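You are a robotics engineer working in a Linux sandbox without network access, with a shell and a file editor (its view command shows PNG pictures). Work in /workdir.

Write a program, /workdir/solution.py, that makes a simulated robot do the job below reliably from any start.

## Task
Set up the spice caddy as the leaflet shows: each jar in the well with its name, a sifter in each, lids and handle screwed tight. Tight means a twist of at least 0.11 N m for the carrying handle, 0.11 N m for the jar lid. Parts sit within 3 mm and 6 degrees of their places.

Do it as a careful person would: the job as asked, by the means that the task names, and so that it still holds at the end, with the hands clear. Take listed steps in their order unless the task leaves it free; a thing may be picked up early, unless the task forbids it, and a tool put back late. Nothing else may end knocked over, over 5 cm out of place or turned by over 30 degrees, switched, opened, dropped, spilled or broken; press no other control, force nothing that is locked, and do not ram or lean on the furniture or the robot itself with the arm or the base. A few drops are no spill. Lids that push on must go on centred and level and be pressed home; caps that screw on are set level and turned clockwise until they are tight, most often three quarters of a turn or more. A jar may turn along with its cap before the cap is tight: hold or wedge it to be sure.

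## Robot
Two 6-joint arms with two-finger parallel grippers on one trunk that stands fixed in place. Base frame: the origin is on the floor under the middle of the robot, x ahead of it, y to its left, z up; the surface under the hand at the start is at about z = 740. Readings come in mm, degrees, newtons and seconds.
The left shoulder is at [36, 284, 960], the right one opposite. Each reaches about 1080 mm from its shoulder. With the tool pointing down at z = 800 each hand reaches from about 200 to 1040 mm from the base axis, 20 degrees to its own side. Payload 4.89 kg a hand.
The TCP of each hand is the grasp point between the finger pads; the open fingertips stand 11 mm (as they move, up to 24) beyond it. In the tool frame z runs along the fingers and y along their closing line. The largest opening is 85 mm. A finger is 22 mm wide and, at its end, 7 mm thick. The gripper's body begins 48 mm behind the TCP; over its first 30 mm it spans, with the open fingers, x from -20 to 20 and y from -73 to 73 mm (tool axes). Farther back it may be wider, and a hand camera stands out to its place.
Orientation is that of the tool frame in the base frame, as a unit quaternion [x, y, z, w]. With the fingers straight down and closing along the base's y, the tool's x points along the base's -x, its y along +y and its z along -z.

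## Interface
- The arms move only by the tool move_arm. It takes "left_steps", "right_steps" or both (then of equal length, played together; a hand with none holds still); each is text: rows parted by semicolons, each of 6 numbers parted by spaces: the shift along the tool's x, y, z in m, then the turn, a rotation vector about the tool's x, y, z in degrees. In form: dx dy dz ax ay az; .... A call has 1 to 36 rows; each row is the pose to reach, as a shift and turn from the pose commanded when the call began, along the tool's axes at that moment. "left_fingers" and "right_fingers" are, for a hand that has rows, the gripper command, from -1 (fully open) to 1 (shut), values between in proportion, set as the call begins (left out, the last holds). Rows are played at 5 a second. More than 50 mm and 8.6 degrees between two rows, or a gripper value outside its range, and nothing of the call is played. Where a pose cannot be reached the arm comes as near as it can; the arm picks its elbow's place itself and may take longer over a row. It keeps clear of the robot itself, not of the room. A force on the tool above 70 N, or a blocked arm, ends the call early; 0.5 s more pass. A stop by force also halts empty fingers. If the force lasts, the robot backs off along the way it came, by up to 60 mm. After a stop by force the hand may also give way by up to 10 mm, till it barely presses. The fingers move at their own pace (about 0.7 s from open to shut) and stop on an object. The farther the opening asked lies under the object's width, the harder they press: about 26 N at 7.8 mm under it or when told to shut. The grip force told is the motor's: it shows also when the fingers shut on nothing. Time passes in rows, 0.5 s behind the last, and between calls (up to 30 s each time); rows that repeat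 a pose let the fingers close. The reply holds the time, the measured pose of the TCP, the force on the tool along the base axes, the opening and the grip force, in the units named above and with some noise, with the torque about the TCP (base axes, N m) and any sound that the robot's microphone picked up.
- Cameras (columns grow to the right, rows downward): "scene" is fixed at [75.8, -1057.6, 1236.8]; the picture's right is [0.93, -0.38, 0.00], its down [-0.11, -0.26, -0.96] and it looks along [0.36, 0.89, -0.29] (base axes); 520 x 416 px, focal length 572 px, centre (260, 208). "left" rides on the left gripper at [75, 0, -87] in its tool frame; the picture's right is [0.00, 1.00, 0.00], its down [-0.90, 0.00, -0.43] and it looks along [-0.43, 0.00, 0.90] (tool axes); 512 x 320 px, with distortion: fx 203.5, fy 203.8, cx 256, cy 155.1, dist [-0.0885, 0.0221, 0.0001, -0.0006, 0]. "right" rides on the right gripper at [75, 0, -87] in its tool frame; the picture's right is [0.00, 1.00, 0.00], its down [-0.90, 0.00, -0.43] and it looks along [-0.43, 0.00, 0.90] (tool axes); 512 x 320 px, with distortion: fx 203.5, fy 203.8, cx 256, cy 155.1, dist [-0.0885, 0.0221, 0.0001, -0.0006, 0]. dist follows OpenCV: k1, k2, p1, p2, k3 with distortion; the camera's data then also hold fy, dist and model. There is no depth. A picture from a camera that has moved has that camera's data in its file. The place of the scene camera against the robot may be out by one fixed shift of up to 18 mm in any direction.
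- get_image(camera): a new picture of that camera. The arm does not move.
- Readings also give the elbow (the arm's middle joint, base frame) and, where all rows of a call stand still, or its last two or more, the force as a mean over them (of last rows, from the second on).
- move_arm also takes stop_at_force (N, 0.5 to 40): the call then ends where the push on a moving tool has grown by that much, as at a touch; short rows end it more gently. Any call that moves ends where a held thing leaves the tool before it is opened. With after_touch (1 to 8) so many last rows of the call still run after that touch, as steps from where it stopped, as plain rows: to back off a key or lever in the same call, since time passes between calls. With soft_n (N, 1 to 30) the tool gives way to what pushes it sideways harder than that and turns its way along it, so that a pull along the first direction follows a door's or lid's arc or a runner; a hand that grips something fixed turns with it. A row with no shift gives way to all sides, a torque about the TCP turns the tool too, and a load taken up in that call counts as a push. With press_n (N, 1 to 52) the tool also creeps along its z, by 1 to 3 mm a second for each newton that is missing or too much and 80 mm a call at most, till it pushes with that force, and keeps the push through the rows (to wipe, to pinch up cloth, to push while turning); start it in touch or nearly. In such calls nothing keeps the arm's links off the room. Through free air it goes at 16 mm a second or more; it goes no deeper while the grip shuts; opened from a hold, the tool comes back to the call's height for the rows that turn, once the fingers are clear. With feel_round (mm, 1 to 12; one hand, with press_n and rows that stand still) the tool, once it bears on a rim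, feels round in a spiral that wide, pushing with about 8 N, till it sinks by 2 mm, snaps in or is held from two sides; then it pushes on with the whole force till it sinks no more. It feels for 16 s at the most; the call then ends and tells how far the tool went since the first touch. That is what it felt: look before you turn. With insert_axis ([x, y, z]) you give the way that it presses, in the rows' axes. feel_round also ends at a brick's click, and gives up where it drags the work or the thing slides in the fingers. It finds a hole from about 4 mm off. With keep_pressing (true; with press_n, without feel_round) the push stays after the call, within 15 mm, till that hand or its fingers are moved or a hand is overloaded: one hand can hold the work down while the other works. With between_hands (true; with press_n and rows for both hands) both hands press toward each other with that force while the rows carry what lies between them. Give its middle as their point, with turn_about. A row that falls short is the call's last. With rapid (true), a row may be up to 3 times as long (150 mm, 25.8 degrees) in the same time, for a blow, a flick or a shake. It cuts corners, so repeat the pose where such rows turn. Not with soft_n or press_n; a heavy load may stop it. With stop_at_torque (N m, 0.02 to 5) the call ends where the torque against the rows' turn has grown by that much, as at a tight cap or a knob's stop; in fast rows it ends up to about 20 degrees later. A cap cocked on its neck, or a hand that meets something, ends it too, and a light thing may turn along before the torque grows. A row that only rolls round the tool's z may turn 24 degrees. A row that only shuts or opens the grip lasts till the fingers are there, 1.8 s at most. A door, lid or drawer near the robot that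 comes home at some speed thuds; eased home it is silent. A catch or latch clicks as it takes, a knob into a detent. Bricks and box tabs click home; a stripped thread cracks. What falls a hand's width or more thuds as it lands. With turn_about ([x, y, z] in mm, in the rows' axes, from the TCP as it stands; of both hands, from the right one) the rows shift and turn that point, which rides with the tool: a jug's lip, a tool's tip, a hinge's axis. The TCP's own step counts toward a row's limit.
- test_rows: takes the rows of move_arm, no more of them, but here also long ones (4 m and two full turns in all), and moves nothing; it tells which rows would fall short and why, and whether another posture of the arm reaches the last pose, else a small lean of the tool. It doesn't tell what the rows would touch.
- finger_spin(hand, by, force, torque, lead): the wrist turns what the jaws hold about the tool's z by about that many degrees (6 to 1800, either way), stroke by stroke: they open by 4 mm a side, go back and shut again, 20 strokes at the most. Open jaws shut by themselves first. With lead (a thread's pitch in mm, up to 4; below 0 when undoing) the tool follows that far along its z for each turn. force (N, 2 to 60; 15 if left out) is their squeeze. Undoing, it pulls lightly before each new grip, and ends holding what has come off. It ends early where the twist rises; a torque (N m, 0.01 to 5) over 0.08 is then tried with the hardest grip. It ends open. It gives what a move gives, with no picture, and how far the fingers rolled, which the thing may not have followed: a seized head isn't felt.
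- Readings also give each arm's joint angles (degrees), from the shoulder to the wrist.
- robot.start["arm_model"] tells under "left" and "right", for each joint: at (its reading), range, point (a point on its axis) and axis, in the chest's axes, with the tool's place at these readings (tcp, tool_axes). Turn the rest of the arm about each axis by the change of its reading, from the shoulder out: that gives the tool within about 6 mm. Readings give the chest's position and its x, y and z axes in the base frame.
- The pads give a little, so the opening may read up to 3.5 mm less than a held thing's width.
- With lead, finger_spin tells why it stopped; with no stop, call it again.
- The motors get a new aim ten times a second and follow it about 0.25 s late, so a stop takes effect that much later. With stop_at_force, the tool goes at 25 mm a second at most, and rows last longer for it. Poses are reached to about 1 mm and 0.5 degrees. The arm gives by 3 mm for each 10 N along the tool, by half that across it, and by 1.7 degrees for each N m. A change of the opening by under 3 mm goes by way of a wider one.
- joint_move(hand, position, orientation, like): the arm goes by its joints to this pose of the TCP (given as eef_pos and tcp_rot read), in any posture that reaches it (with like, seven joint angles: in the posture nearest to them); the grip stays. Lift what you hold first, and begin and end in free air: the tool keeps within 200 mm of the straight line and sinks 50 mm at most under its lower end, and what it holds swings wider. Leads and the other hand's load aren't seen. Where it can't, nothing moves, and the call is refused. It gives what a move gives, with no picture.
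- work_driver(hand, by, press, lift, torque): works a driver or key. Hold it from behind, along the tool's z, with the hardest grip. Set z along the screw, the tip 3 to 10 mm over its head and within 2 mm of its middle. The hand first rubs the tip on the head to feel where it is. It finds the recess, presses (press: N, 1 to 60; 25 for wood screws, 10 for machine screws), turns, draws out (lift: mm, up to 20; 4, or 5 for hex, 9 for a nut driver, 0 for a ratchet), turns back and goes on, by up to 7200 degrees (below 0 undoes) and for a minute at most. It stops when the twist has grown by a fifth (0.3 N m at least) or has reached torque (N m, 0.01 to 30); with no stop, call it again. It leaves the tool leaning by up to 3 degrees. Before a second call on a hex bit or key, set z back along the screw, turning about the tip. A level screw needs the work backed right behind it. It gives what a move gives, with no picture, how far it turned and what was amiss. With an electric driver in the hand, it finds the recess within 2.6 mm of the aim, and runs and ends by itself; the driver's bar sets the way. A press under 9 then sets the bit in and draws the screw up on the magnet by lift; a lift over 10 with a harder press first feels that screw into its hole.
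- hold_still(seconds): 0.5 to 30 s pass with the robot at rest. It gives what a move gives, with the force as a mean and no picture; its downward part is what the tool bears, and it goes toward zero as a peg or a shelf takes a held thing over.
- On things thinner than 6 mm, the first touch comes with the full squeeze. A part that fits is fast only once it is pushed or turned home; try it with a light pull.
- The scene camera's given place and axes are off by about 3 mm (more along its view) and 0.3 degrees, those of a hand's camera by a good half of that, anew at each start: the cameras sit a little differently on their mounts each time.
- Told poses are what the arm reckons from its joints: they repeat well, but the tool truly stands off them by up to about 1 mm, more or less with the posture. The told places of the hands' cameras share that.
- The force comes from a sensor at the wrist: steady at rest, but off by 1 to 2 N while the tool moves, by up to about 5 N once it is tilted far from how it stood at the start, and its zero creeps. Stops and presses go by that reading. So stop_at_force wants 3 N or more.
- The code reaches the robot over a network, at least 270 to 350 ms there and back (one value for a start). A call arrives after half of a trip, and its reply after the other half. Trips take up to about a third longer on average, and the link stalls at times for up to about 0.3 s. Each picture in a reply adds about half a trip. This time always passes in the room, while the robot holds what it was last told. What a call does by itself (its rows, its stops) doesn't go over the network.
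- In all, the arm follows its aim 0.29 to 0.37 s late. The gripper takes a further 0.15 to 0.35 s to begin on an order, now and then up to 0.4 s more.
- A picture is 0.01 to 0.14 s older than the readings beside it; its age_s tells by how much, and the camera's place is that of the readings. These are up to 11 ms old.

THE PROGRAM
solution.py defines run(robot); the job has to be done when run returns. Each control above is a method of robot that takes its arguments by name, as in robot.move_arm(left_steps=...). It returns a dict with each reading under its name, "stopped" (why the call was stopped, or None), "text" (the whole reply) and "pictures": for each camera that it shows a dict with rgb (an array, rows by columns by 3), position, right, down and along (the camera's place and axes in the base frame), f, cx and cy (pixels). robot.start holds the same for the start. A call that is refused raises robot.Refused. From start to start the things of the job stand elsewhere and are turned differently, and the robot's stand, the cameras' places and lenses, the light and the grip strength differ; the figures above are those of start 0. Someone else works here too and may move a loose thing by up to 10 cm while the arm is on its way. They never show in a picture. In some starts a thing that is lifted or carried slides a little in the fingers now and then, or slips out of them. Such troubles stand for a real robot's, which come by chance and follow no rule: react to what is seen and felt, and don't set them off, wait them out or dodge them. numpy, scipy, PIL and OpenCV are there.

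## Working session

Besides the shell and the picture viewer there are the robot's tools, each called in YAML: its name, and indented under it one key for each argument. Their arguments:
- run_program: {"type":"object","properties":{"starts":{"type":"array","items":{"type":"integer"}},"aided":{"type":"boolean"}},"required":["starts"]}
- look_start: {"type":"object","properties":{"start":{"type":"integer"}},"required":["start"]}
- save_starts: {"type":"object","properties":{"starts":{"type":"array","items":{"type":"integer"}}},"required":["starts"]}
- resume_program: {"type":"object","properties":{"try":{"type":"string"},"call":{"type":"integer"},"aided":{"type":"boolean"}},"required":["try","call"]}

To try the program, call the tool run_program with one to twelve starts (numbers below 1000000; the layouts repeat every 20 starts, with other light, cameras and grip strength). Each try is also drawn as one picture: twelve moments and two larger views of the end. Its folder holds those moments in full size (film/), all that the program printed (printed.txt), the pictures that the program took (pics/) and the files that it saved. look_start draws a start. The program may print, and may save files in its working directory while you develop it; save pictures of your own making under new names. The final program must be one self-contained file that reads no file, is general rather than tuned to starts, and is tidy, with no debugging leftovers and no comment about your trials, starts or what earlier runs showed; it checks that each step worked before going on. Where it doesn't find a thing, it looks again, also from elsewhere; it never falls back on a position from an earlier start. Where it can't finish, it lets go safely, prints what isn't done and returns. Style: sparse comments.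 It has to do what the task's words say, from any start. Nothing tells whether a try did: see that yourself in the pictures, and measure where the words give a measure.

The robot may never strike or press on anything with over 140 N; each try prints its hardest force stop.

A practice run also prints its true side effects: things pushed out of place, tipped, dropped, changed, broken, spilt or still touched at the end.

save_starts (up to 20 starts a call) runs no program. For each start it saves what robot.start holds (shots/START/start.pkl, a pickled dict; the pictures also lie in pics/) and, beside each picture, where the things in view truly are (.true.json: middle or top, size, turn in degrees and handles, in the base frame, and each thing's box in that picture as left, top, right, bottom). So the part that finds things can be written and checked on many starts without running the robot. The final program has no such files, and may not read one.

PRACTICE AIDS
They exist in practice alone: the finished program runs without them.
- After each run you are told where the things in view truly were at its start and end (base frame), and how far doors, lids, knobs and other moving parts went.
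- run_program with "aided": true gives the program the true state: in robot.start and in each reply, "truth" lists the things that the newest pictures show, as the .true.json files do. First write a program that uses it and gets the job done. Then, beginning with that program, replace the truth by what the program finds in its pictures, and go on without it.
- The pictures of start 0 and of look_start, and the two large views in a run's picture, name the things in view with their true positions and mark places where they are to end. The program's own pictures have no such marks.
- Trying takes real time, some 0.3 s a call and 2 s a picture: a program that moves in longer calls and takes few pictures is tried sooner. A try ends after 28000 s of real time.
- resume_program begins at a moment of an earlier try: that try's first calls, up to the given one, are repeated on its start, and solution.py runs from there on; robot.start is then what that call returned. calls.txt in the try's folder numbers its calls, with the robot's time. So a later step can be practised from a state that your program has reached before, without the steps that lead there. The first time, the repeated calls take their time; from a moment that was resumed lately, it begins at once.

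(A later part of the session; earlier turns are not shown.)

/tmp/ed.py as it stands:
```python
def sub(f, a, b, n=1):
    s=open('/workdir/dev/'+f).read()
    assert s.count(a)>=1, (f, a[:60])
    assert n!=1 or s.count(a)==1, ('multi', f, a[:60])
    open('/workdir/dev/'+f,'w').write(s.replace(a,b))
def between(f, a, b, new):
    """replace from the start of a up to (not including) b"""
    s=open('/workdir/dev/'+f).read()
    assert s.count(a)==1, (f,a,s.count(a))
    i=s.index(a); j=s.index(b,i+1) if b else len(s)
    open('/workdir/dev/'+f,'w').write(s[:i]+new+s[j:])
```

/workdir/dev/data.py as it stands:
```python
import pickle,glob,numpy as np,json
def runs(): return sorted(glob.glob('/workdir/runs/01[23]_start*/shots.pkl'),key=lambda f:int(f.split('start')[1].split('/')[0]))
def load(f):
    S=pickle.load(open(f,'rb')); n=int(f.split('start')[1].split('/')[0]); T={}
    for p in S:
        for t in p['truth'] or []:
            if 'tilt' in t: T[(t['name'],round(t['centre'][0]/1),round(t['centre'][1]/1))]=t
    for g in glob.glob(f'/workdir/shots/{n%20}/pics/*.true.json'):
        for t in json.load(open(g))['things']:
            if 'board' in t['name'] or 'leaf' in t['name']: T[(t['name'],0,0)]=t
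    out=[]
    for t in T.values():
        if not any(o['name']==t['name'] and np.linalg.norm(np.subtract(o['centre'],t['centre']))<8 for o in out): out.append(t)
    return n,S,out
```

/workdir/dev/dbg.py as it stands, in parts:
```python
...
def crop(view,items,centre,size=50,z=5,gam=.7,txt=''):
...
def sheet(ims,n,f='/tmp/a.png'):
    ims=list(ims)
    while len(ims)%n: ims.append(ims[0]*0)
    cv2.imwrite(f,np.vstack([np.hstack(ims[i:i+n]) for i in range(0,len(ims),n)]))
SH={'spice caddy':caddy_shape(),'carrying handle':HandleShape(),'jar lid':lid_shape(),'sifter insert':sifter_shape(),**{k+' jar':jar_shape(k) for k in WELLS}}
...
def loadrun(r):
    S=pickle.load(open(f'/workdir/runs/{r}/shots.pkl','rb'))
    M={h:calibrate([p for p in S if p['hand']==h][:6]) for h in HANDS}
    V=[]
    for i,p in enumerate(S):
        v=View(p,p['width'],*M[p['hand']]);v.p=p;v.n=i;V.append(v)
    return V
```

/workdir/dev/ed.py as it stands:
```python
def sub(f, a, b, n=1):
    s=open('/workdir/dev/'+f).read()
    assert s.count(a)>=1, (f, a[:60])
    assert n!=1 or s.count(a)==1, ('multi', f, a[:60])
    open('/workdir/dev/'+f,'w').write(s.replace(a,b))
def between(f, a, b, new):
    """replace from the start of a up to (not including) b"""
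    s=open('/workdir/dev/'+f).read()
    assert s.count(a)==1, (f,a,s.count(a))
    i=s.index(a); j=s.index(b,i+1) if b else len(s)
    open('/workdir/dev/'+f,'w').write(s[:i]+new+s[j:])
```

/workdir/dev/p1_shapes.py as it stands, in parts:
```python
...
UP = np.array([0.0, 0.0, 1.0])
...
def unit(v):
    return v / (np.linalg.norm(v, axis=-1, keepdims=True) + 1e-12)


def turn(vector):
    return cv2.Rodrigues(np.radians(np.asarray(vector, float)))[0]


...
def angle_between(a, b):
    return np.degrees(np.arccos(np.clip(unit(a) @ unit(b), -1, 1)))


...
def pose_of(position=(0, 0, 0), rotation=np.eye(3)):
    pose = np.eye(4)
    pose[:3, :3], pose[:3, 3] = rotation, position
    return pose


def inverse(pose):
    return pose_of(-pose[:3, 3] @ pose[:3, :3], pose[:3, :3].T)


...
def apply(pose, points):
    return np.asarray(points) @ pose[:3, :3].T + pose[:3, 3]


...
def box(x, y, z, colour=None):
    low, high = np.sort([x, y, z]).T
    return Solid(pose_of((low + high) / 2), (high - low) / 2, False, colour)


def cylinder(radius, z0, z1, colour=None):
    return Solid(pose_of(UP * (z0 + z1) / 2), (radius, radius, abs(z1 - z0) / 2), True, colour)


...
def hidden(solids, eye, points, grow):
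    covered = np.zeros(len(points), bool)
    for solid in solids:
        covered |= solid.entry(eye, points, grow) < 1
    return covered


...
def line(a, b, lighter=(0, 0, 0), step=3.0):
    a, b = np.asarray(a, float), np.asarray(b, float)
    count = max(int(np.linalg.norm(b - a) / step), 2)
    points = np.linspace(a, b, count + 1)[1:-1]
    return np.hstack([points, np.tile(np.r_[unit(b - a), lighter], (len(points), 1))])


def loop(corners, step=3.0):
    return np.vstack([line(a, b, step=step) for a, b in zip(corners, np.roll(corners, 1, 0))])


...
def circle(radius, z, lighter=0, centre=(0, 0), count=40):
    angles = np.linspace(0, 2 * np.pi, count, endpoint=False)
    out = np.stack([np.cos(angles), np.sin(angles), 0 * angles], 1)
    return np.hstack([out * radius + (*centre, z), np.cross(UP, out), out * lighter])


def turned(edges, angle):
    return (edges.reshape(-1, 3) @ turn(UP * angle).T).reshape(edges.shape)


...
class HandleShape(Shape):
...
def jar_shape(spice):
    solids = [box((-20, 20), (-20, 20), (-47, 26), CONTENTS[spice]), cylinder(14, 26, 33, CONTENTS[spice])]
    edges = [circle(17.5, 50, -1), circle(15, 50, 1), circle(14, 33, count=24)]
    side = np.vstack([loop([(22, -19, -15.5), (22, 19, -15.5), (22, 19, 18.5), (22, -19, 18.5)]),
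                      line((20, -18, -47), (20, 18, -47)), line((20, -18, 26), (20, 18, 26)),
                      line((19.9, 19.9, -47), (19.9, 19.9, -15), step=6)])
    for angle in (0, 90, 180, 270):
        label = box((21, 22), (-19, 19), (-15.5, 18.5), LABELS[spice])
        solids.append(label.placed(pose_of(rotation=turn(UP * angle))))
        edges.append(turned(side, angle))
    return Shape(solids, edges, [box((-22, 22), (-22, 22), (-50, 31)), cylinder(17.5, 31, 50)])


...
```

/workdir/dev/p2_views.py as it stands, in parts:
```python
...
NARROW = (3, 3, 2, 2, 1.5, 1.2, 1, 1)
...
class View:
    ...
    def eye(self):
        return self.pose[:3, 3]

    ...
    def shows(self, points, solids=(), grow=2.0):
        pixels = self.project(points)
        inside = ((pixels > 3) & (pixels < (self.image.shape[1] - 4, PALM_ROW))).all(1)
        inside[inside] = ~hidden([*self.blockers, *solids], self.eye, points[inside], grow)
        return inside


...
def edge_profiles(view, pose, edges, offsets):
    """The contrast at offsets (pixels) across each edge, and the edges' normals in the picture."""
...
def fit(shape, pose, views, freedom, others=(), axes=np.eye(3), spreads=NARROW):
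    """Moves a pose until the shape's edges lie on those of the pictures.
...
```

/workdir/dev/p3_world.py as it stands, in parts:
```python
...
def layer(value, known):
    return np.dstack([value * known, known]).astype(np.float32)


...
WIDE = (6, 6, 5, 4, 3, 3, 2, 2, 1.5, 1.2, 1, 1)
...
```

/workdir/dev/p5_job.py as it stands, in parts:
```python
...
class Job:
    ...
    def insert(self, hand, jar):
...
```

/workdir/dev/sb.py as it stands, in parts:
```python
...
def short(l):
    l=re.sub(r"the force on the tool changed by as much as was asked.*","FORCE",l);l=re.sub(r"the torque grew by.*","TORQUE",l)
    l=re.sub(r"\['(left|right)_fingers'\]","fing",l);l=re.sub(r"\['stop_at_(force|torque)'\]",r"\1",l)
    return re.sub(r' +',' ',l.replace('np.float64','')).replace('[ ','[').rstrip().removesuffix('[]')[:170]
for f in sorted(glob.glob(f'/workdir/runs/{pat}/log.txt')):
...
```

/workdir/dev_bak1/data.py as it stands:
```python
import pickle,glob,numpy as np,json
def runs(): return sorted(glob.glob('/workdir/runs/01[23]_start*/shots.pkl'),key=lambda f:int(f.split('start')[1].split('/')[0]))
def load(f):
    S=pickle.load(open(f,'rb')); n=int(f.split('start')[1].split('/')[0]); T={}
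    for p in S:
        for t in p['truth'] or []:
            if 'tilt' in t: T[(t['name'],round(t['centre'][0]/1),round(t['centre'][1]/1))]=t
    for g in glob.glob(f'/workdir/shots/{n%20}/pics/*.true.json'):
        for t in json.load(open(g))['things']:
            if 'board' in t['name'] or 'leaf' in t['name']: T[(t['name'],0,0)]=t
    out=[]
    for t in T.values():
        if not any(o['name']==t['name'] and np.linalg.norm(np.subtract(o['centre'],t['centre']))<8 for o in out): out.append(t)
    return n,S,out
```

View /tmp/a.png

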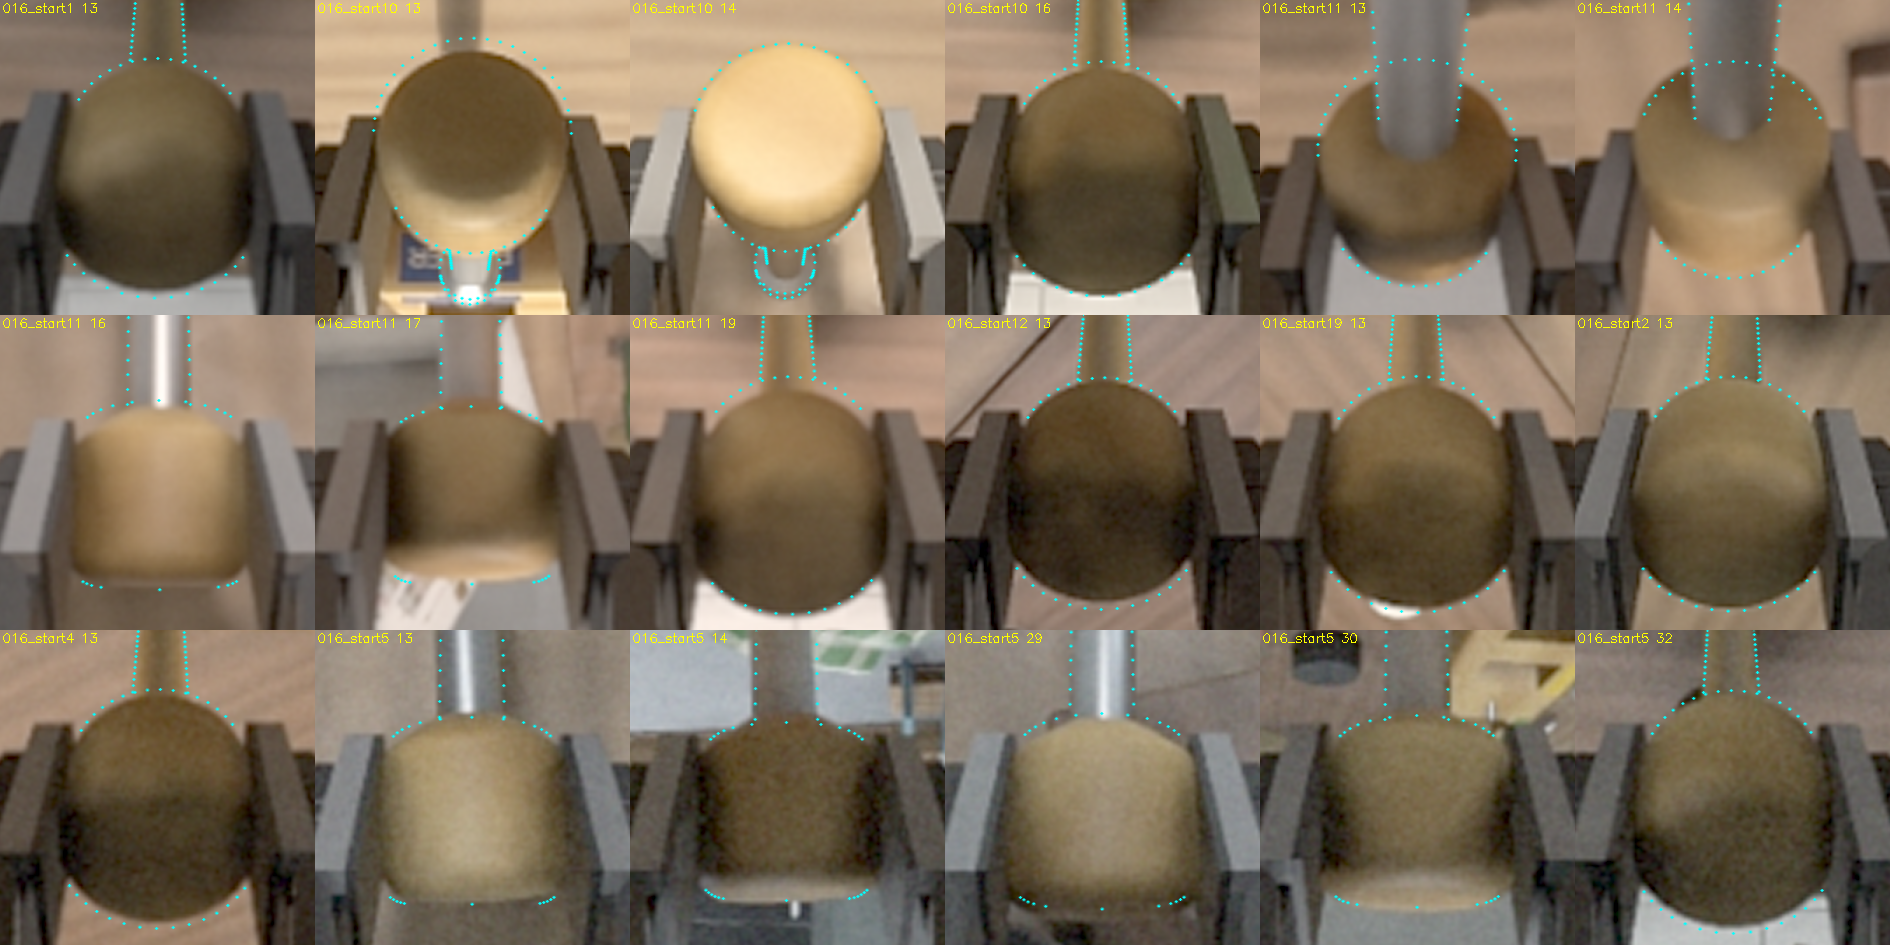

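```bash
cd /workdir/dev; cat > /tmp/e.py <<'E'
import sys; sys.path.insert(0,"/workdir/dev")
from ed import *
between('p1_shapes.py','class HandleShape','def caddy_shape','''class HandleShape(Shape):
    KNOB = np.array([(8, 45), (16, 51), (16, 71), (12, 75)], float)

    def __init__(self):
        solids = [cylinder(16, 51, 71, "bamboo"), cylinder(6, -61, 45), cylinder(10, -75, -61)]
        edges = [circle(10, -75, count=24), circle(10, -61, count=24)]
        super().__init__(solids, edges, [cylinder(16, 45, 75)] + solids[1:])

    def outline(self, eye):
        """Adds the outline of the knob, which is turned from a profile of radii and heights."""
        sight = unit(UP * 60 - eye)
        side = unit(np.cross(sight, UP + 1e-6))
        out = circle(1, 0, count=48)[:, :2] @ [side, np.cross(sight, side)]
        for _ in range(3):
            ring = self.KNOB[(np.column_stack([np.hypot(*out.T[:2]), out[:, 2]]) @ self.KNOB.T).argmax(1)]
            points = ring[:, :1] * unit(out * (1, 1, 0)) + ring[:, 1:] * UP
            sight = unit(points - eye)
            out = unit(out - sight * (out * sight).sum(1, keepdims=True))
        rest = super().outline(eye)
        rest = rest[~hidden([cylinder(14.5, 48, 74)], eye, rest[:, :3], 0)]
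        return np.vstack([rest, np.hstack([points, np.cross(sight, out), 0 * out])])


''')
E
python3 /tmp/e.py; cat > /tmp/h.py <<'E'
import sys; sys.path.insert(0,"/workdir/dev")
from dbg import *
H=pickle.load(open('/tmp/held.pkl','rb'))
def mk(p):
    s=HandleShape(); s.KNOB=np.array([(p[0],45),(16,p[1]),(16,p[2]),(p[3],p[4])])
    s.solids=[cylinder(16,p[1],p[2],'bamboo'),cylinder(p[5],p[7],45),cylinder(p[6],-75,p[7])]
    s.edges=np.vstack([circle(p[6],-75,count=24),circle(p[6],p[7],count=24)]);return s
def ev(p,show=False):
    s=mk(p);tot=[]
    for v in H['handle']:
        e=v.tool@v.p['grip']
        pose,a,c=max((fit(s,e,[v],f,axes=v.tool[:3,:3],spreads=sp) for f,sp in (((2,.2,.5,.2,3,.2),NARROW),((2,.2,8,.2,8,.2),WIDE))),key=second)
        tot.append(a)
        if show:
            t=[t for t in v.p['truth'] if 'handle' in t['name']]
            print(v.run,v.n,(inverse(v.tool)@pose)[:3,3]-v.p['grip'][:3,3],'%.2f'%a,(pose[:3,3]-t[0]['centre'])@v.tool[:3,:3] if t else '')
    return np.mean(tot)
p=np.array([8,51,71,12,75,6,10,-61.]);b=ev(p);print(b)
for st in (1.5,.7,.35):
  for i in range(len(p)):
    for d in (st,-st):
        while True:
            q=p.copy();q[i]+=d*(.3 if i in(5,6) else 1);a=ev(q)
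            if a>b+1e-3: p,b=q,a
            else: break
  print(p,b)
ev(p,True)
E
time python3 /tmp/h.py
```

```text
0.591522569151849
[  8.00  51.00  71.00  12.00  75.00   6.00  10.00 -61.00] 0.591522569151849
[  8.00  51.00  71.00  12.70  75.00   6.00  10.00 -61.00] 0.5927825147451681
[  8.00  51.00  71.35  12.70  75.00   6.00  10.00 -61.35] 0.5952736199271743
016_start1 13 [-1.97  0.04  1.33] 0.53 [-3.35 -1.14  0.99]
016_start10 13 [-3.47 -0.00  2.58] 0.76 [-1.19 -0.87  1.07]
016_start10 14 [-0.38  0.01  0.13] 0.57 [-0.93 -0.61  1.20]
016_start10 16 [0.24 0.13 0.12] 0.68 [-0.45 -0.88  0.54]
016_start11 13 [-1.75 -0.08  3.65] 0.59 [-2.92 -0.73  3.79]
016_start11 14 [ 3.92 -0.12 -2.09] 0.58 [-2.82 -0.65 -0.17]
016_start11 16 [-0.53  0.18  2.10] 0.44 [ 0.17 -1.33  1.36]
016_start11 17 [-0.76  0.18  2.97] 0.67 [-0.21 -0.85  0.22]
016_start11 19 [-1.22  0.02  0.63] 0.60 [-1.62 -0.58  1.62]
016_start12 13 [-0.12 -0.05  1.74] 0.79 [-1.78 -0.87  1.83]
016_start19 13 [-0.93 -0.05  1.66] 0.66 [-0.98  0.32  1.18]
016_start2 13 [ 0.97 -0.05 -0.41] 0.64 [-2.86 -0.29 -0.21]
016_start4 13 [-0.47 -0.04  1.93] 0.67 [-1.33  0.40  1.68]
016_start5 13 [ 0.33 -0.06  1.63] 0.31 [0.77 2.41 0.78]
016_start5 14 [ 1.15 -0.10 -0.84] 0.28 [-1.19  2.24  0.51]
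016_start5 29 [ 0.78  0.09 -2.96] 0.42 [-0.54 -0.83 -0.05]
016_start5 30 [ 2.40  0.23 -2.49] 0.41 [-1.35 -0.89  0.84]
016_start5 32 [ 0.18 -0.10  1.11] 0.60 [-0.39  0.26 -0.02]
016_start6 13 [-0.10 -0.05  0.51] 0.67 [-1.58 -0.21  1.02]
016_start7 13 [-2.13  0.08  2.08] 0.63 [-1.84  0.17  1.76]
016_start8 13 [ 0.09  0.05 -0.30] 0.74 [-1.48 -1.19  1.32]
016_start8 14 [-0.44  0.02  0.42] 0.68 [-1.33 -1.06  0.37]
016_start8 16 [-1.48  0.11  0.58] 0.71 [-0.63 -1.11  0.23]
016_start9 13 [-0.65  0.07  0.80] 0.68 [-1.65 -0.85  0.90]
real	0m57.760s
user	0m57.506s
sys	0m0.434s
```

```bash
cd /workdir/dev; sed -i 's/(16, 71), (12, 75)\], float)/(16, 71.3), (12.7, 75)])/' p1_shapes.py; cat > /tmp/h.py <<'E'
import sys; sys.path.insert(0,"/workdir/dev")
from dbg import *
H=pickle.load(open('/tmp/held.pkl','rb'))
def mk(spice,p):
    s=jar_shape(spice)
    edges = [circle(p[0], 50, -1), circle(p[1], 50, 1), circle(p[2], p[4], -1), circle(p[3], p[4], 1)]
    side = np.vstack([loop([(22, -19, p[5]), (22, 19, p[5]), (22, 19, p[6]), (22, -19, p[6])]),
                      line((20, -18, p[8]), (20, 18, p[8])), line((20, -18, p[7]), (20, 18, p[7])),
                      line((19.9, 19.9, -47), (19.9, 19.9, -15), step=6)])
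    s.edges=np.vstack(edges+[turned(side,a) for a in (0,90,180,270)])
    s.solids[0]=box((-20, 20), (-20, 20), (p[8], p[7])); s.solids[1]=cylinder(13,26,p[4]-.5)
    return s
J=[v for v in H['jar'] if not(v.run=='016_start8' and v.n in(31,32,33,34))][::2]
def ev(p,show=False,J=J):
    tot=[];E=[]
    for v in J:
        s=mk(v.p['held'].split()[0],p) if p is not None else SH[v.p['held']]
        e=getattr(v,'best',v.tool@v.p['grip'])
        pose,a,c=fit(s,e,[v],(2,.2,3,.2,3,.2),axes=v.tool[:3,:3],spreads=NARROW)
        tot.append(a)
        t=[t for t in v.p['truth'] if v.p['held'] in t['name']]
        if t and v.p['grip'][2,2]<-.95:E.append((pose[:3,3]-t[0]['centre'])@v.tool[:3,:3])
    if show: print(np.mean(E,0),np.std(E,0),np.percentile(tot,[0,10,50,90]))
    return np.mean(tot)
ev(None,True)
p=np.array([18,15,18,15,31,-15.5,18.5,26,-47.]);b=ev(p,True);print(b)
for st in (1,.5):
  for i in range(len(p)):
    for d in (st,-st):
        while True:
            q=p.copy();q[i]+=d*(.4 if i<4 else 1);a=ev(q)
            if a>b+1e-3: p,b=q,a
            else: break
  print(p,b)
ev(p,True)
E
time python3 /tmp/h.py
```

```text
[-0.32 -0.04 -1.38] [1.03 0.77 0.95] [0.27 0.36 0.48 0.54]
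[-1.19 -0.03 -0.03] [0.90 0.77 1.24] [0.28 0.34 0.42 0.47]
0.40952407555611514
[ 18.80  15.40  17.20  13.80  31.00 -15.50  18.50  26.00 -48.00] 0.44835669970666625
[ 18.80  15.40  17.20  13.80  31.00 -16.00  18.50  26.00 -48.00] 0.45002407448095805
[-1.81 -0.04  1.88] [1.08 0.78 2.04] [0.25 0.31 0.49 0.53]
real	0m50.379s
user	0m50.133s
sys	0m0.339s
```

```bash
cd /workdir/dev; cat > /tmp/h.py <<'E'
import sys; sys.path.insert(0,"/workdir/dev")
from dbg import *
H=pickle.load(open('/tmp/held.pkl','rb'))
ims=[]
J=[v for v in H['jar'] if v.p['grip'][2,2]<-.95]
for v in J[::7][:8]:
    s=SH[v.p['held']];e=v.tool@v.p['grip']
    pose,a,c=fit(s,e,[v],(2,.2,.3,.2,2,.2),axes=v.tool[:3,:3],spreads=NARROW)
    ims.append(crop(v,[(s,pose)],apply(pose,[0,0,22]),60,4,gam=.6,txt=f'{v.run} {v.n} {a:.2f}'))
sheet(ims,4)
E
python3 /tmp/h.py
```

```text
(no output)
```

View /tmp/a.png

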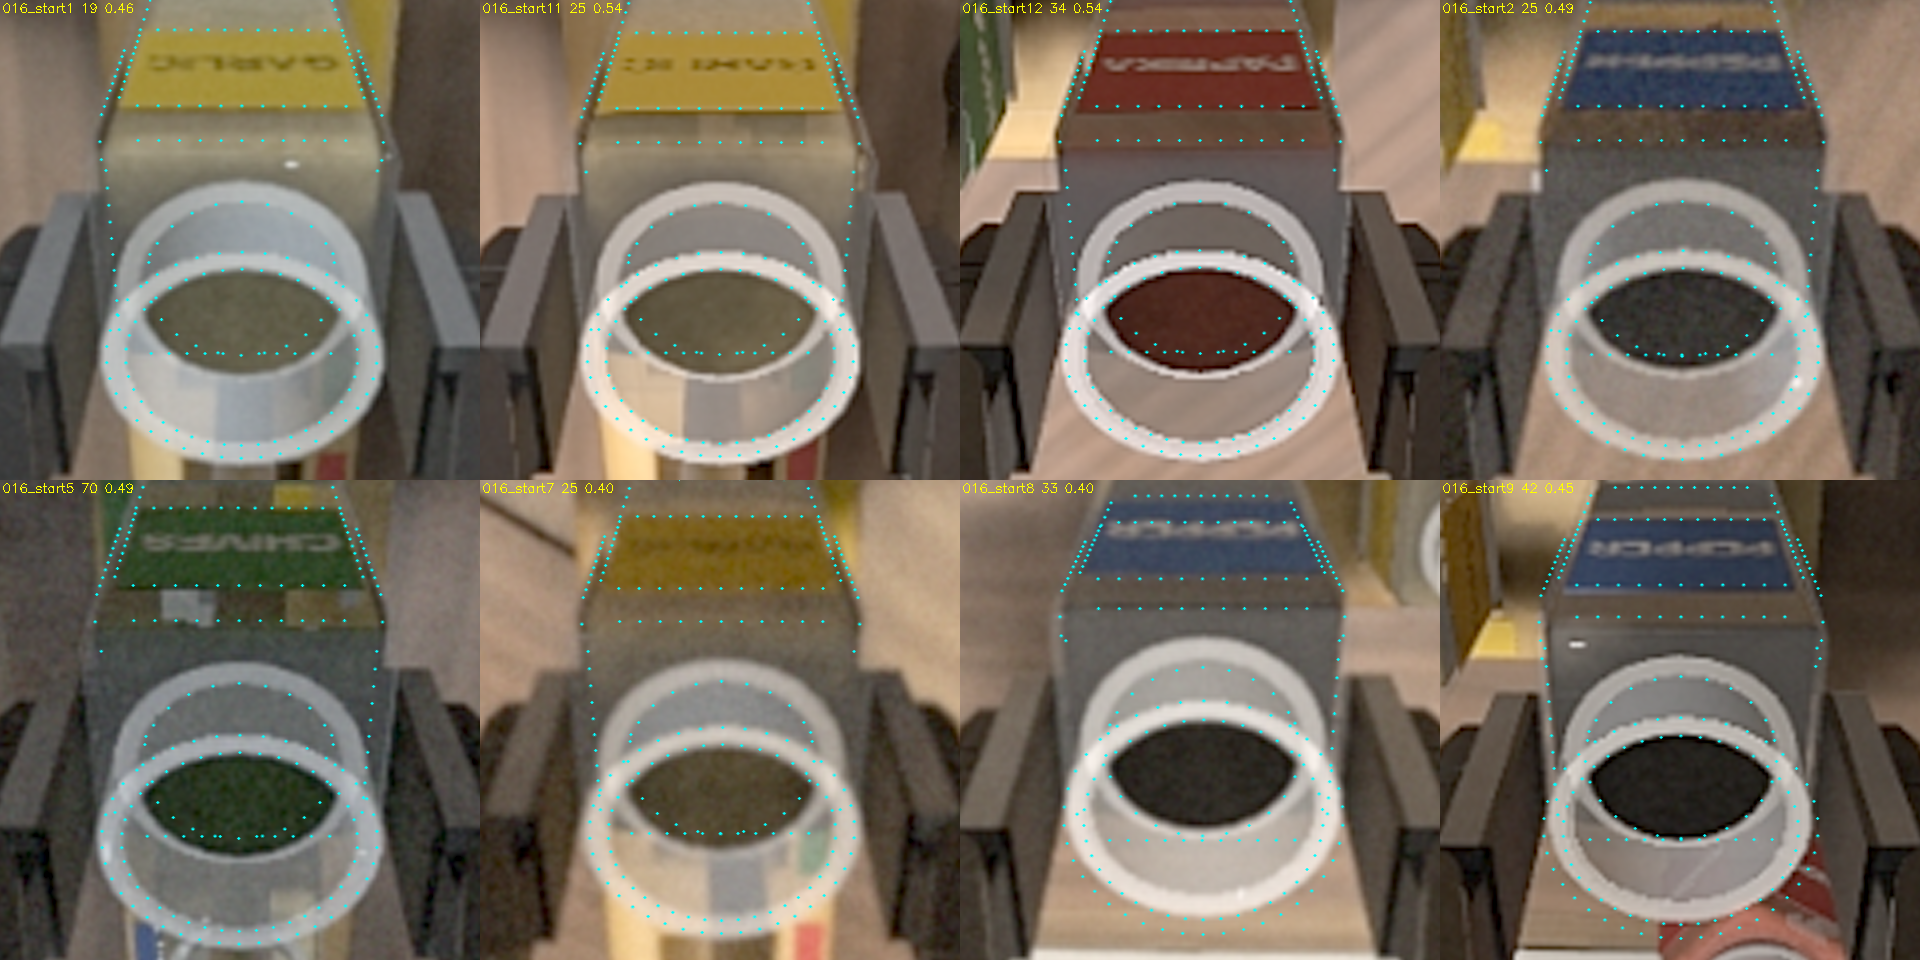

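```bash
cd /workdir/dev; cat > /tmp/h.py <<'E'
import sys; sys.path.insert(0,"/workdir/dev")
from dbg import *
H=pickle.load(open('/tmp/held.pkl','rb'))
J=[]
for v in H['jar']:
    t=[t for t in v.p['truth'] if v.p['held'] in t['name']]
    e=v.tool@v.p['grip']
    if t and v.p['grip'][2,2]<-.95 and abs((e[:3,3]-t[0]['centre'])[2])<1.6:
        s=copy.copy(SH[v.p['held']]); s.edges=np.vstack([circle(18.3,50,-1),s.edges[40:80],s.edges[104:]])
        J.append((v,fit(s,e,[v],(2,.2,.3,.2,1,.2),axes=v.tool[:3,:3],spreads=NARROW)[0]))
print(len(J))
def prof(edges):
    tot=0;n=0
    for v,pose in J:
        e=edges[v.shows(apply(pose,edges[:,:3]))]
        if len(e): tot+=np.minimum(edge_profiles(v,pose,e,np.array([0.]))[0],.4).sum();n+=len(e)
    return tot/max(n,1)
for z in (49,50,51):
    for sg in (-1,1): print(z,sg,max((round(prof(circle(r,z,sg)),3),r) for r in np.arange(13,20,.25)))
for z in range(28,36):
    print(z,[max((round(prof(circle(r,z,sg)),3),r) for r in np.arange(12,20,.25)) for sg in (-1,1)])
def side(x,z): return np.vstack([turned(line((x,-18,z),(x,18,z)),180)])
for x in (20,22):
    print(x,[(z,round(prof(side(x,z)),2)) for z in np.arange(-54,35,1.) if prof(side(x,z))>max(prof(side(x,z-1)),prof(side(x,z+1)),.07)])
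E
time python3 /tmp/h.py | sed 's/np.float64//g; s/np.float32//g'
```

```text
41
49 -1 ((0.24), (19.0))
49 1 ((0.306), (15.0))
50 -1 ((0.338), (18.0))
50 1 ((0.273), (14.75))
51 -1 ((0.269), (18.0))
51 1 ((0.174), (15.25))
28 [((0.12), (15.25)), ((0.077), (12.0))]
29 [((0.127), (16.0)), ((0.101), (19.75))]
30 [((0.139), (16.5)), ((0.115), (19.0))]
31 [((0.162), (17.0)), ((0.128), (18.25))]
32 [((0.179), (17.75)), ((0.138), (14.0))]
33 [((0.238), (18.25)), ((0.168), (14.5))]
34 [((0.302), (18.25)), ((0.266), (15.0))]
35 [((0.234), (18.25)), ((0.309), (15.25))]
20 [((-47.0), (0.18)), ((-36.0), (0.11)), ((-21.0), (0.33)), ((-8.0), (0.3)), ((-1.0), (0.31)), ((15.0), (0.31)), ((29.0), (0.13))]
22 [((-50.0), (0.37)), ((-41.0), (0.18)), ((-30.0), (0.11)), ((-15.0), (0.33)), ((-3.0), (0.31)), ((4.0), (0.32)), ((20.0), (0.31)), ((32.0), (0.13))]
real	0m43.895s
user	0m43.727s
sys	0m0.352s
```

```bash
cd /workdir/dev; cat ev1.py; ls /tmp/w*.pkl | wc -l; cat data.py; cat > /tmp/h.py <<'E'
import sys; sys.path.insert(0,"/workdir/dev")
from dbg import *
H=pickle.load(open('/tmp/held.pkl','rb'))
def mk(spice,mode):
    s=jar_shape(spice)
    if mode==0: return s
    edges = [circle(18.2, 50, -1), circle(15, 50, 1), circle(18.2, 34, -1,count=24), circle(15, 34.3, 1,count=24)]
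    side = [loop([(22, -19, -15.2), (22, 19, -15.2), (22, 19, 19.5), (22, -19, 19.5)]),line((19.9, 19.9, -47), (19.9, 19.9, -15), step=6)]
    if mode==1: side+=[line((20, -18, -47), (20, 18, -47)), line((20, -18, 26), (20, 18, 26))]
    if mode==2: side+=[line((22, -18, -50), (22, 18, -50)), line((20, -18, 26), (20, 18, 26))]
    if mode==3: side+=[line((22, -18, -50), (22, 18, -50))]
    s.edges=np.vstack(edges+[turned(np.vstack(side),a) for a in (0,90,180,270)])
    return s
for mode in range(4):
    E=[];A=[]
    for v in H['jar']:
        s=mk(v.p['held'].split()[0],mode);g=v.p['grip']
        if g[2,2]>-.95: continue
        R=[fit(s,v.tool@pose_of((0,0,sl),turn((0,sw,0)))@g,[v],(2,.2,1.5,.2,3,.2),axes=v.tool[:3,:3])+(sl,sw) for sl in (0,3,6,9) for sw in (0,-4,4)]
        pose,a,c,sl,sw=max(R,key=lambda r:r[1]-.003*(r[3]+abs(r[4])))
        t=[t for t in v.p['truth'] if v.p['held'] in t['name']]
        if t:
            E.append((pose[:3,3]-t[0]['centre'])@v.tool[:3,:3]);A.append(a)
            if np.abs(E[-1]).max()>3 or (sl and mode==2): print(' ',v.run,v.n,E[-1],'%.2f'%a,sl,sw,'tilt %.1f'%angle_between(pose[:3,2],UP),t[0]['tilt'])
    print(mode,np.mean(E,0),np.std(E,0),np.percentile(A,[0,10,50,90]))
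E
time python3 /tmp/h.py
```

```text
from dbg import *
import time
sel=[int(a) for a in sys.argv[1:] if a.isdigit()];p3_world.VERBOSE='v' in sys.argv
NM={'handle':'carrying handle','lid':'jar lid','sifter':'sifter insert','caddy':'spice caddy'}
for f in runs():
    if sel and int(f.split('start')[1].split('/')[0]) not in sel: continue
    n,S,T=load(f); t0=time.time();V,M=mkviews(S);B=board_of(n,T);LOG.clear()
    w=World();w.find_furniture(V[:8]);w.find_board(V[:8]);ok=w.find_caddy(V[:8]);t1=time.time();w.find_parts(V[:8])
    pickle.dump(w,open(f'/tmp/w{n}.pkl','wb'))
    lf=[t for t in T if 'leaf' in t['name']]
    print(n,'t %.1f %.1f'%(t1-t0,time.time()-t1),'leaf',w.leaflet and lf and w.leaflet[0].pose[:2,3]-lf[0]['centre'][:2],ok)
    for t in T:
        if t['name'] not in SH: continue
        c=[p for p in w.known() if NM.get(p.name,p.name)==t['name']]
        if not c: print('   MISSING',t['name'],t['centre']);continue
        p=min(c,key=lambda p:np.linalg.norm(p.centre-t['centre']));e=p.centre-t['centre']-UP*12*(p.kind=='caddy')
        dy=wrap(bearing(p.pose[:3,0])-t['yaw'],90 if p.kind=='jar' else 360) if p.kind in('jar','caddy') and t['tilt']<10 else 0
        if np.linalg.norm(e)>5 or abs(p.tilt-t['tilt'])>10 or abs(dy)>5: print('   ',t['name'],t['centre'],t['tilt'],e,'tilt %.0f dyaw %.1f'%(p.tilt,dy))
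    good=[s for nm,s,P in LOG if any(np.linalg.norm(P[:3,3]-t['centre'])<15 and t['name']==NM.get(nm,nm) for t in T)]
    print('    min good %.2f'%min(good),'bad',[(nm,round(float(s),2)) for nm,s,P in LOG if s not in good and s>.05])
15
import pickle,glob,numpy as np,json
def runs(): return sorted(glob.glob('/workdir/runs/01[23]_start*/shots.pkl'),key=lambda f:int(f.split('start')[1].split('/')[0]))
def load(f):
    S=pickle.load(open(f,'rb')); n=int(f.split('start')[1].split('/')[0]); T={}
    for p in S:
        for t in p['truth'] or []:
            if 'tilt' in t: T[(t['name'],round(t['centre'][0]/1),round(t['centre'][1]/1))]=t
    for g in glob.glob(f'/workdir/shots/{n%20}/pics/*.true.json'):
        for t in json.load(open(g))['things']:
            if 'board' in t['name'] or 'leaf' in t['name']: T[(t['name'],0,0)]=t
    out=[]
    for t in T.values():
        if not any(o['name']==t['name'] and np.linalg.norm(np.subtract(o['centre'],t['centre']))<8 for o in out): out.append(t)
    return n,S,out
  016_start6 34 [-0.75  0.23 -3.03] 0.54 0 0 tilt 3.0 2
  016_start7 28 [-3.10  0.58  2.25] 0.45 3 0 tilt 3.4 3
0 [-0.75 -0.18 -0.89] [0.95 0.85 1.54] [0.36 0.45 0.50 0.54]
1 [-1.20 -0.17  0.11] [0.75 0.84 0.58] [0.41 0.55 0.60 0.64]
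  016_start12 19 [-1.71 -0.96 -0.31] 0.65 3 0 tilt 1.3 1
  016_start8 34 [-1.89 -1.45  0.25] 0.63 3 0 tilt 4.9 5
  016_start9 42 [-1.62  0.04  0.25] 0.65 3 0 tilt 0.8 1
2 [-1.27 -0.17  0.13] [0.75 0.84 0.57] [0.41 0.56 0.62 0.65]
3 [-1.25 -0.18  0.11] [0.75 0.84 0.52] [0.45 0.64 0.69 0.74]
real	0m54.072s
user	0m53.813s
sys	0m0.436s
```

```bash
cd /workdir/dev; python3 ev1.py | grep -v leaf | tr '\n' ';' | sed 's/  */ /g; s/bad \[\]//g'; echo; cat > /tmp/e.py <<'E'
import sys; sys.path.insert(0,"/workdir/dev")
from ed import *
between('p1_shapes.py','    edges = [circle(17.5, 50, -1)','    for angle in (0, 90, 180, 270)','''    edges = [circle(18.2, 50, -1), circle(15, 50, 1), circle(18.2, 34, -1, count=24), circle(15, 34.3, 1, count=24)]
    side = np.vstack([loop([(22, -19, -15.2), (22, 19, -15.2), (22, 19, 19.5), (22, -19, 19.5)]),
                      line((22, -18, -50), (22, 18, -50)), line((19.9, 19.9, -47), (19.9, 19.9, -15), step=6)])
''')
sub('p1_shapes.py','[box((-22, 22), (-22, 22), (-50, 31)), cylinder(17.5, 31, 50)]','[box((-22, 22), (-22, 22), (-50, 32)), cylinder(18.2, 32, 50)]')
E
python3 /tmp/e.py;  python3 ev1.py | grep -v leaf | tr '\n' ';' | sed 's/  */ /g; s/bad \[\]//g'
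```

```text
 min good 0.26 bad [('lid', 0.06)]; min good 0.20 bad [('lid', 0.05)]; min good 0.28 bad [('chives jar', 0.06), ('lid', 0.05)]; min good 0.23 ; min good 0.19 ; min good 0.19 ; MISSING paprika jar [922.0, -220.0, 762.0]; min good 0.21 ; chives jar [764.0, -231.0, 802.0] 0 [ 2.12 -0.21 -0.01] tilt 0 dyaw -6.0; min good 0.16 bad [('lid', 0.06)]; min good 0.18 ; min good 0.18 bad [('paprika jar', 0.05), ('lid', 0.05)]; sifter insert [551.0, 325.0, 759.0] 0 [3.26 0.03 1.22] tilt 18 dyaw 0.0; min good 0.12 ; min good 0.16 ; min good 0.29 bad [('paprika jar', 0.12), ('paprika jar', 0.12)]; min good 0.20 ; min good 0.19 ;
 min good 0.22 bad [('lid', 0.06)]; min good 0.20 bad [('lid', 0.05)]; min good 0.24 bad [('chives jar', 0.07), ('lid', 0.05)]; min good 0.22 ; min good 0.16 ; min good 0.15 ; MISSING paprika jar [922.0, -220.0, 762.0]; min good 0.21 ; chives jar [764.0, -231.0, 802.0] 0 [ 1.51 -0.58 -0.01] tilt 0 dyaw -8.1; min good 0.16 bad [('lid', 0.06)]; min good 0.18 ; min good 0.16 bad [('lid', 0.05)]; sifter insert [551.0, 325.0, 759.0] 0 [3.26 0.03 1.22] tilt 18 dyaw 0.0; min good 0.12 ; min good 0.13 ; min good 0.24 bad [('paprika jar', 0.1), ('paprika jar', 0.1)]; min good 0.19 ; min good 0.19 ;
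```

```bash
cd /workdir/dev; cat > /tmp/e.py <<'E'
import sys; sys.path.insert(0,"/workdir/dev")
from ed import *
sub('p1_shapes.py','''line((22, -18, -50), (22, 18, -50)), line((19.9''','''line((20, -18, -47), (20, 18, -47)), line((20, -18, 26), (20, 18, 26)),
                      line((19.9''')
E
python3 /tmp/e.py;  python3 ev1.py | grep -v leaf | tr '\n' ';' | sed 's/  */ /g; s/bad \[\]//g'; cat > /tmp/h.py <<'E'
import sys; sys.path.insert(0,"/workdir/dev")
from dbg import *
V=loadrun('016_start7')
c=np.array([922,-220,762.])
W=[v for v in V if v.shows(c[None])[0] and np.linalg.norm(v.eye-c)<560]
print([(v.n,v.hand,v.eye.round()) for v in W][:12])
sheet([crop(v,[],c,50,3,txt=f'{v.n} {v.eye.round()}') for v in W[:12]],6)
E
python3 /tmp/h.py; grep -E "SETBACK|found|paprika" ../runs/016_start7/log.txt | cut -c1-330 | head -20
```

```text
 min good 0.24 bad [('lid', 0.06)]; min good 0.20 bad [('lid', 0.05)]; min good 0.28 bad [('chives jar', 0.06), ('lid', 0.05)]; min good 0.24 ; min good 0.19 ; min good 0.21 ; MISSING paprika jar [922.0, -220.0, 762.0]; min good 0.21 ; chives jar [764.0, -231.0, 802.0] 0 [ 1.49 -0.47 -0.01] tilt 0 dyaw -6.2; min good 0.16 bad [('lid', 0.06)]; min good 0.19 ; min good 0.18 bad [('lid', 0.05)]; sifter insert [551.0, 325.0, 759.0] 0 [3.26 0.03 1.22] tilt 18 dyaw 0.0; min good 0.12 ; min good 0.16 ; min good 0.28 bad [('paprika jar', 0.12), ('paprika jar', 0.11)]; min good 0.21 ; min good 0.20 ;   18 found [('caddy', [539, 51, 785], 3), ('pepper jar', [620, 274, 802], 0), ('garlic jar', [635, 501, 762], 90), ('chives jar', [805, 98, 802], 0), ('paprika jar', [923, -219, 762], 90), ('handle', [551, -110, 827], 0), ('sifter', [677, 281, 759], 0), ('sifter', [520, 231, 747], 0), ('sifter', [536, 306, 754], 37), ('sifter',
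  309 STEP put the paprika jar in its well
  309 SETBACK the paprika jar cannot be reached
  309 STEP put the paprika jar in its well
  333 found [('caddy', [539, 51, 785], 3), ('sifter', [677, 281, 759], 0), ('sifter', [520, 231, 747], 0), ('sifter', [536, 307, 754], 34), ('sifter', [532, 417, 753], 30), ('lid', [709, -301, 757], 19), ('lid', [767, -226, 764], 0), ('lid', [639, -251, 764], 0), ('lid', [601, -175, 764], 0)] missing ['paprika jar']
  367 found [('caddy', [539, 51, 785], 3), ('sifter', [677, 281, 759], 0), ('sifter', [532, 416, 753], 26), ('sifter', [520, 231, 747], 0), ('sifter', [535, 307, 754], 36), ('lid', [601, -175, 764], 0), ('lid', [709, -301, 758], 19), ('lid', [639, -251, 764], 0), ('lid', [766, -225, 764], 0)] missing ['paprika jar']
  367 SETBACK the paprika jar was not found
  367 STEP put the paprika jar in its well
  399 found [('caddy', [539, 51, 785], 3), ('sifter', [677, 281, 759], 0), ('sifter', [520, 231, 747], 0), ('sifter', [536, 307, 754], 34), ('sifter', [532, 416, 753], 31), ('lid', [709, -301, 757], 19), ('lid', [767, -226, 764], 0), ('lid', [639, -251, 764], 0), ('lid', [602, -175, 764], 0)] missing ['paprika jar']
  432 found [('caddy', [539, 51, 785], 3), ('sifter', [533, 416, 753], 31), ('sifter', [677, 282, 759], 0), ('sifter', [520, 231, 747], 0), ('sifter', [536, 307, 754], 36), ('lid', [709, -300, 758], 19), ('lid', [640, -251, 764], 0), ('lid', [601, -175, 764], 0), ('lid', [766, -226, 764], 0)] missing ['paprika jar']
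  432 SETBACK the paprika jar was not found
  432 STEP put the paprika jar in its well
  465 found [('caddy', [539, 51, 785], 3), ('sifter', [677, 281, 759], 0), ('sifter', [520, 231, 747], 0), ('sifter', [536, 307, 754], 35), ('sifter', [532, 417, 752], 24), ('lid', [709, -301, 757], 19), ('lid', [767, -226, 764], 0), ('lid', [639, -251, 764], 0), ('lid', [602, -175, 764], 0)] missing ['paprika jar']
  497 found [('caddy', [539, 51, 785], 3), ('sifter', [532, 417, 752], 25), ('sifter', [677, 282, 759], 0), ('sifter', [520, 231, 747], 0), ('sifter', [535, 307, 754], 35), ('lid', [709, -301, 758], 18), ('lid', [601, -175, 764], 0), ('lid', [766, -226, 764], 0), ('lid', [639, -251, 764], 0)] missing ['paprika jar']
  497 SETBACK the paprika jar was not found
  497 STEP put the paprika jar in its well
  531 found [('caddy', [539, 51, 785], 3), ('sifter', [677, 281, 759], 0), ('sifter', [520, 231, 747], 0), ('sifter', [536, 307, 754], 34), ('sifter', [533, 416, 753], 31), ('lid', [709, -301, 757], 19), ('lid', [767, -226, 764], 0), ('lid', [639, -251, 764], 0), ('lid', [601, -175, 764], 0)] missing ['paprika jar']
  567 found [('caddy', [539, 51, 785], 3), ('paprika jar', [923, -220, 762], 90), ('sifter', [532, 416, 754], 31), ('sifter', [677, 281, 759], 0), ('sifter', [520, 231, 747], 0), ('sifter', [535, 307, 754], 35), ('lid', [709, -301, 758], 18), ('lid', [601, -175, 764], 0), ('lid', [639, -251, 764], 0), ('lid', [766, -225, 764], 0
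  567 SETBACK the paprika jar cannot be reachedTraceback (most recent call last):
  File "/tmp/h.py", line 6, in <module>
    print([(v.n,v.hand,v.eye.round()) for v in W][:12])
                ^^^^^^
AttributeError: 'View' object has no attribute 'hand'
```

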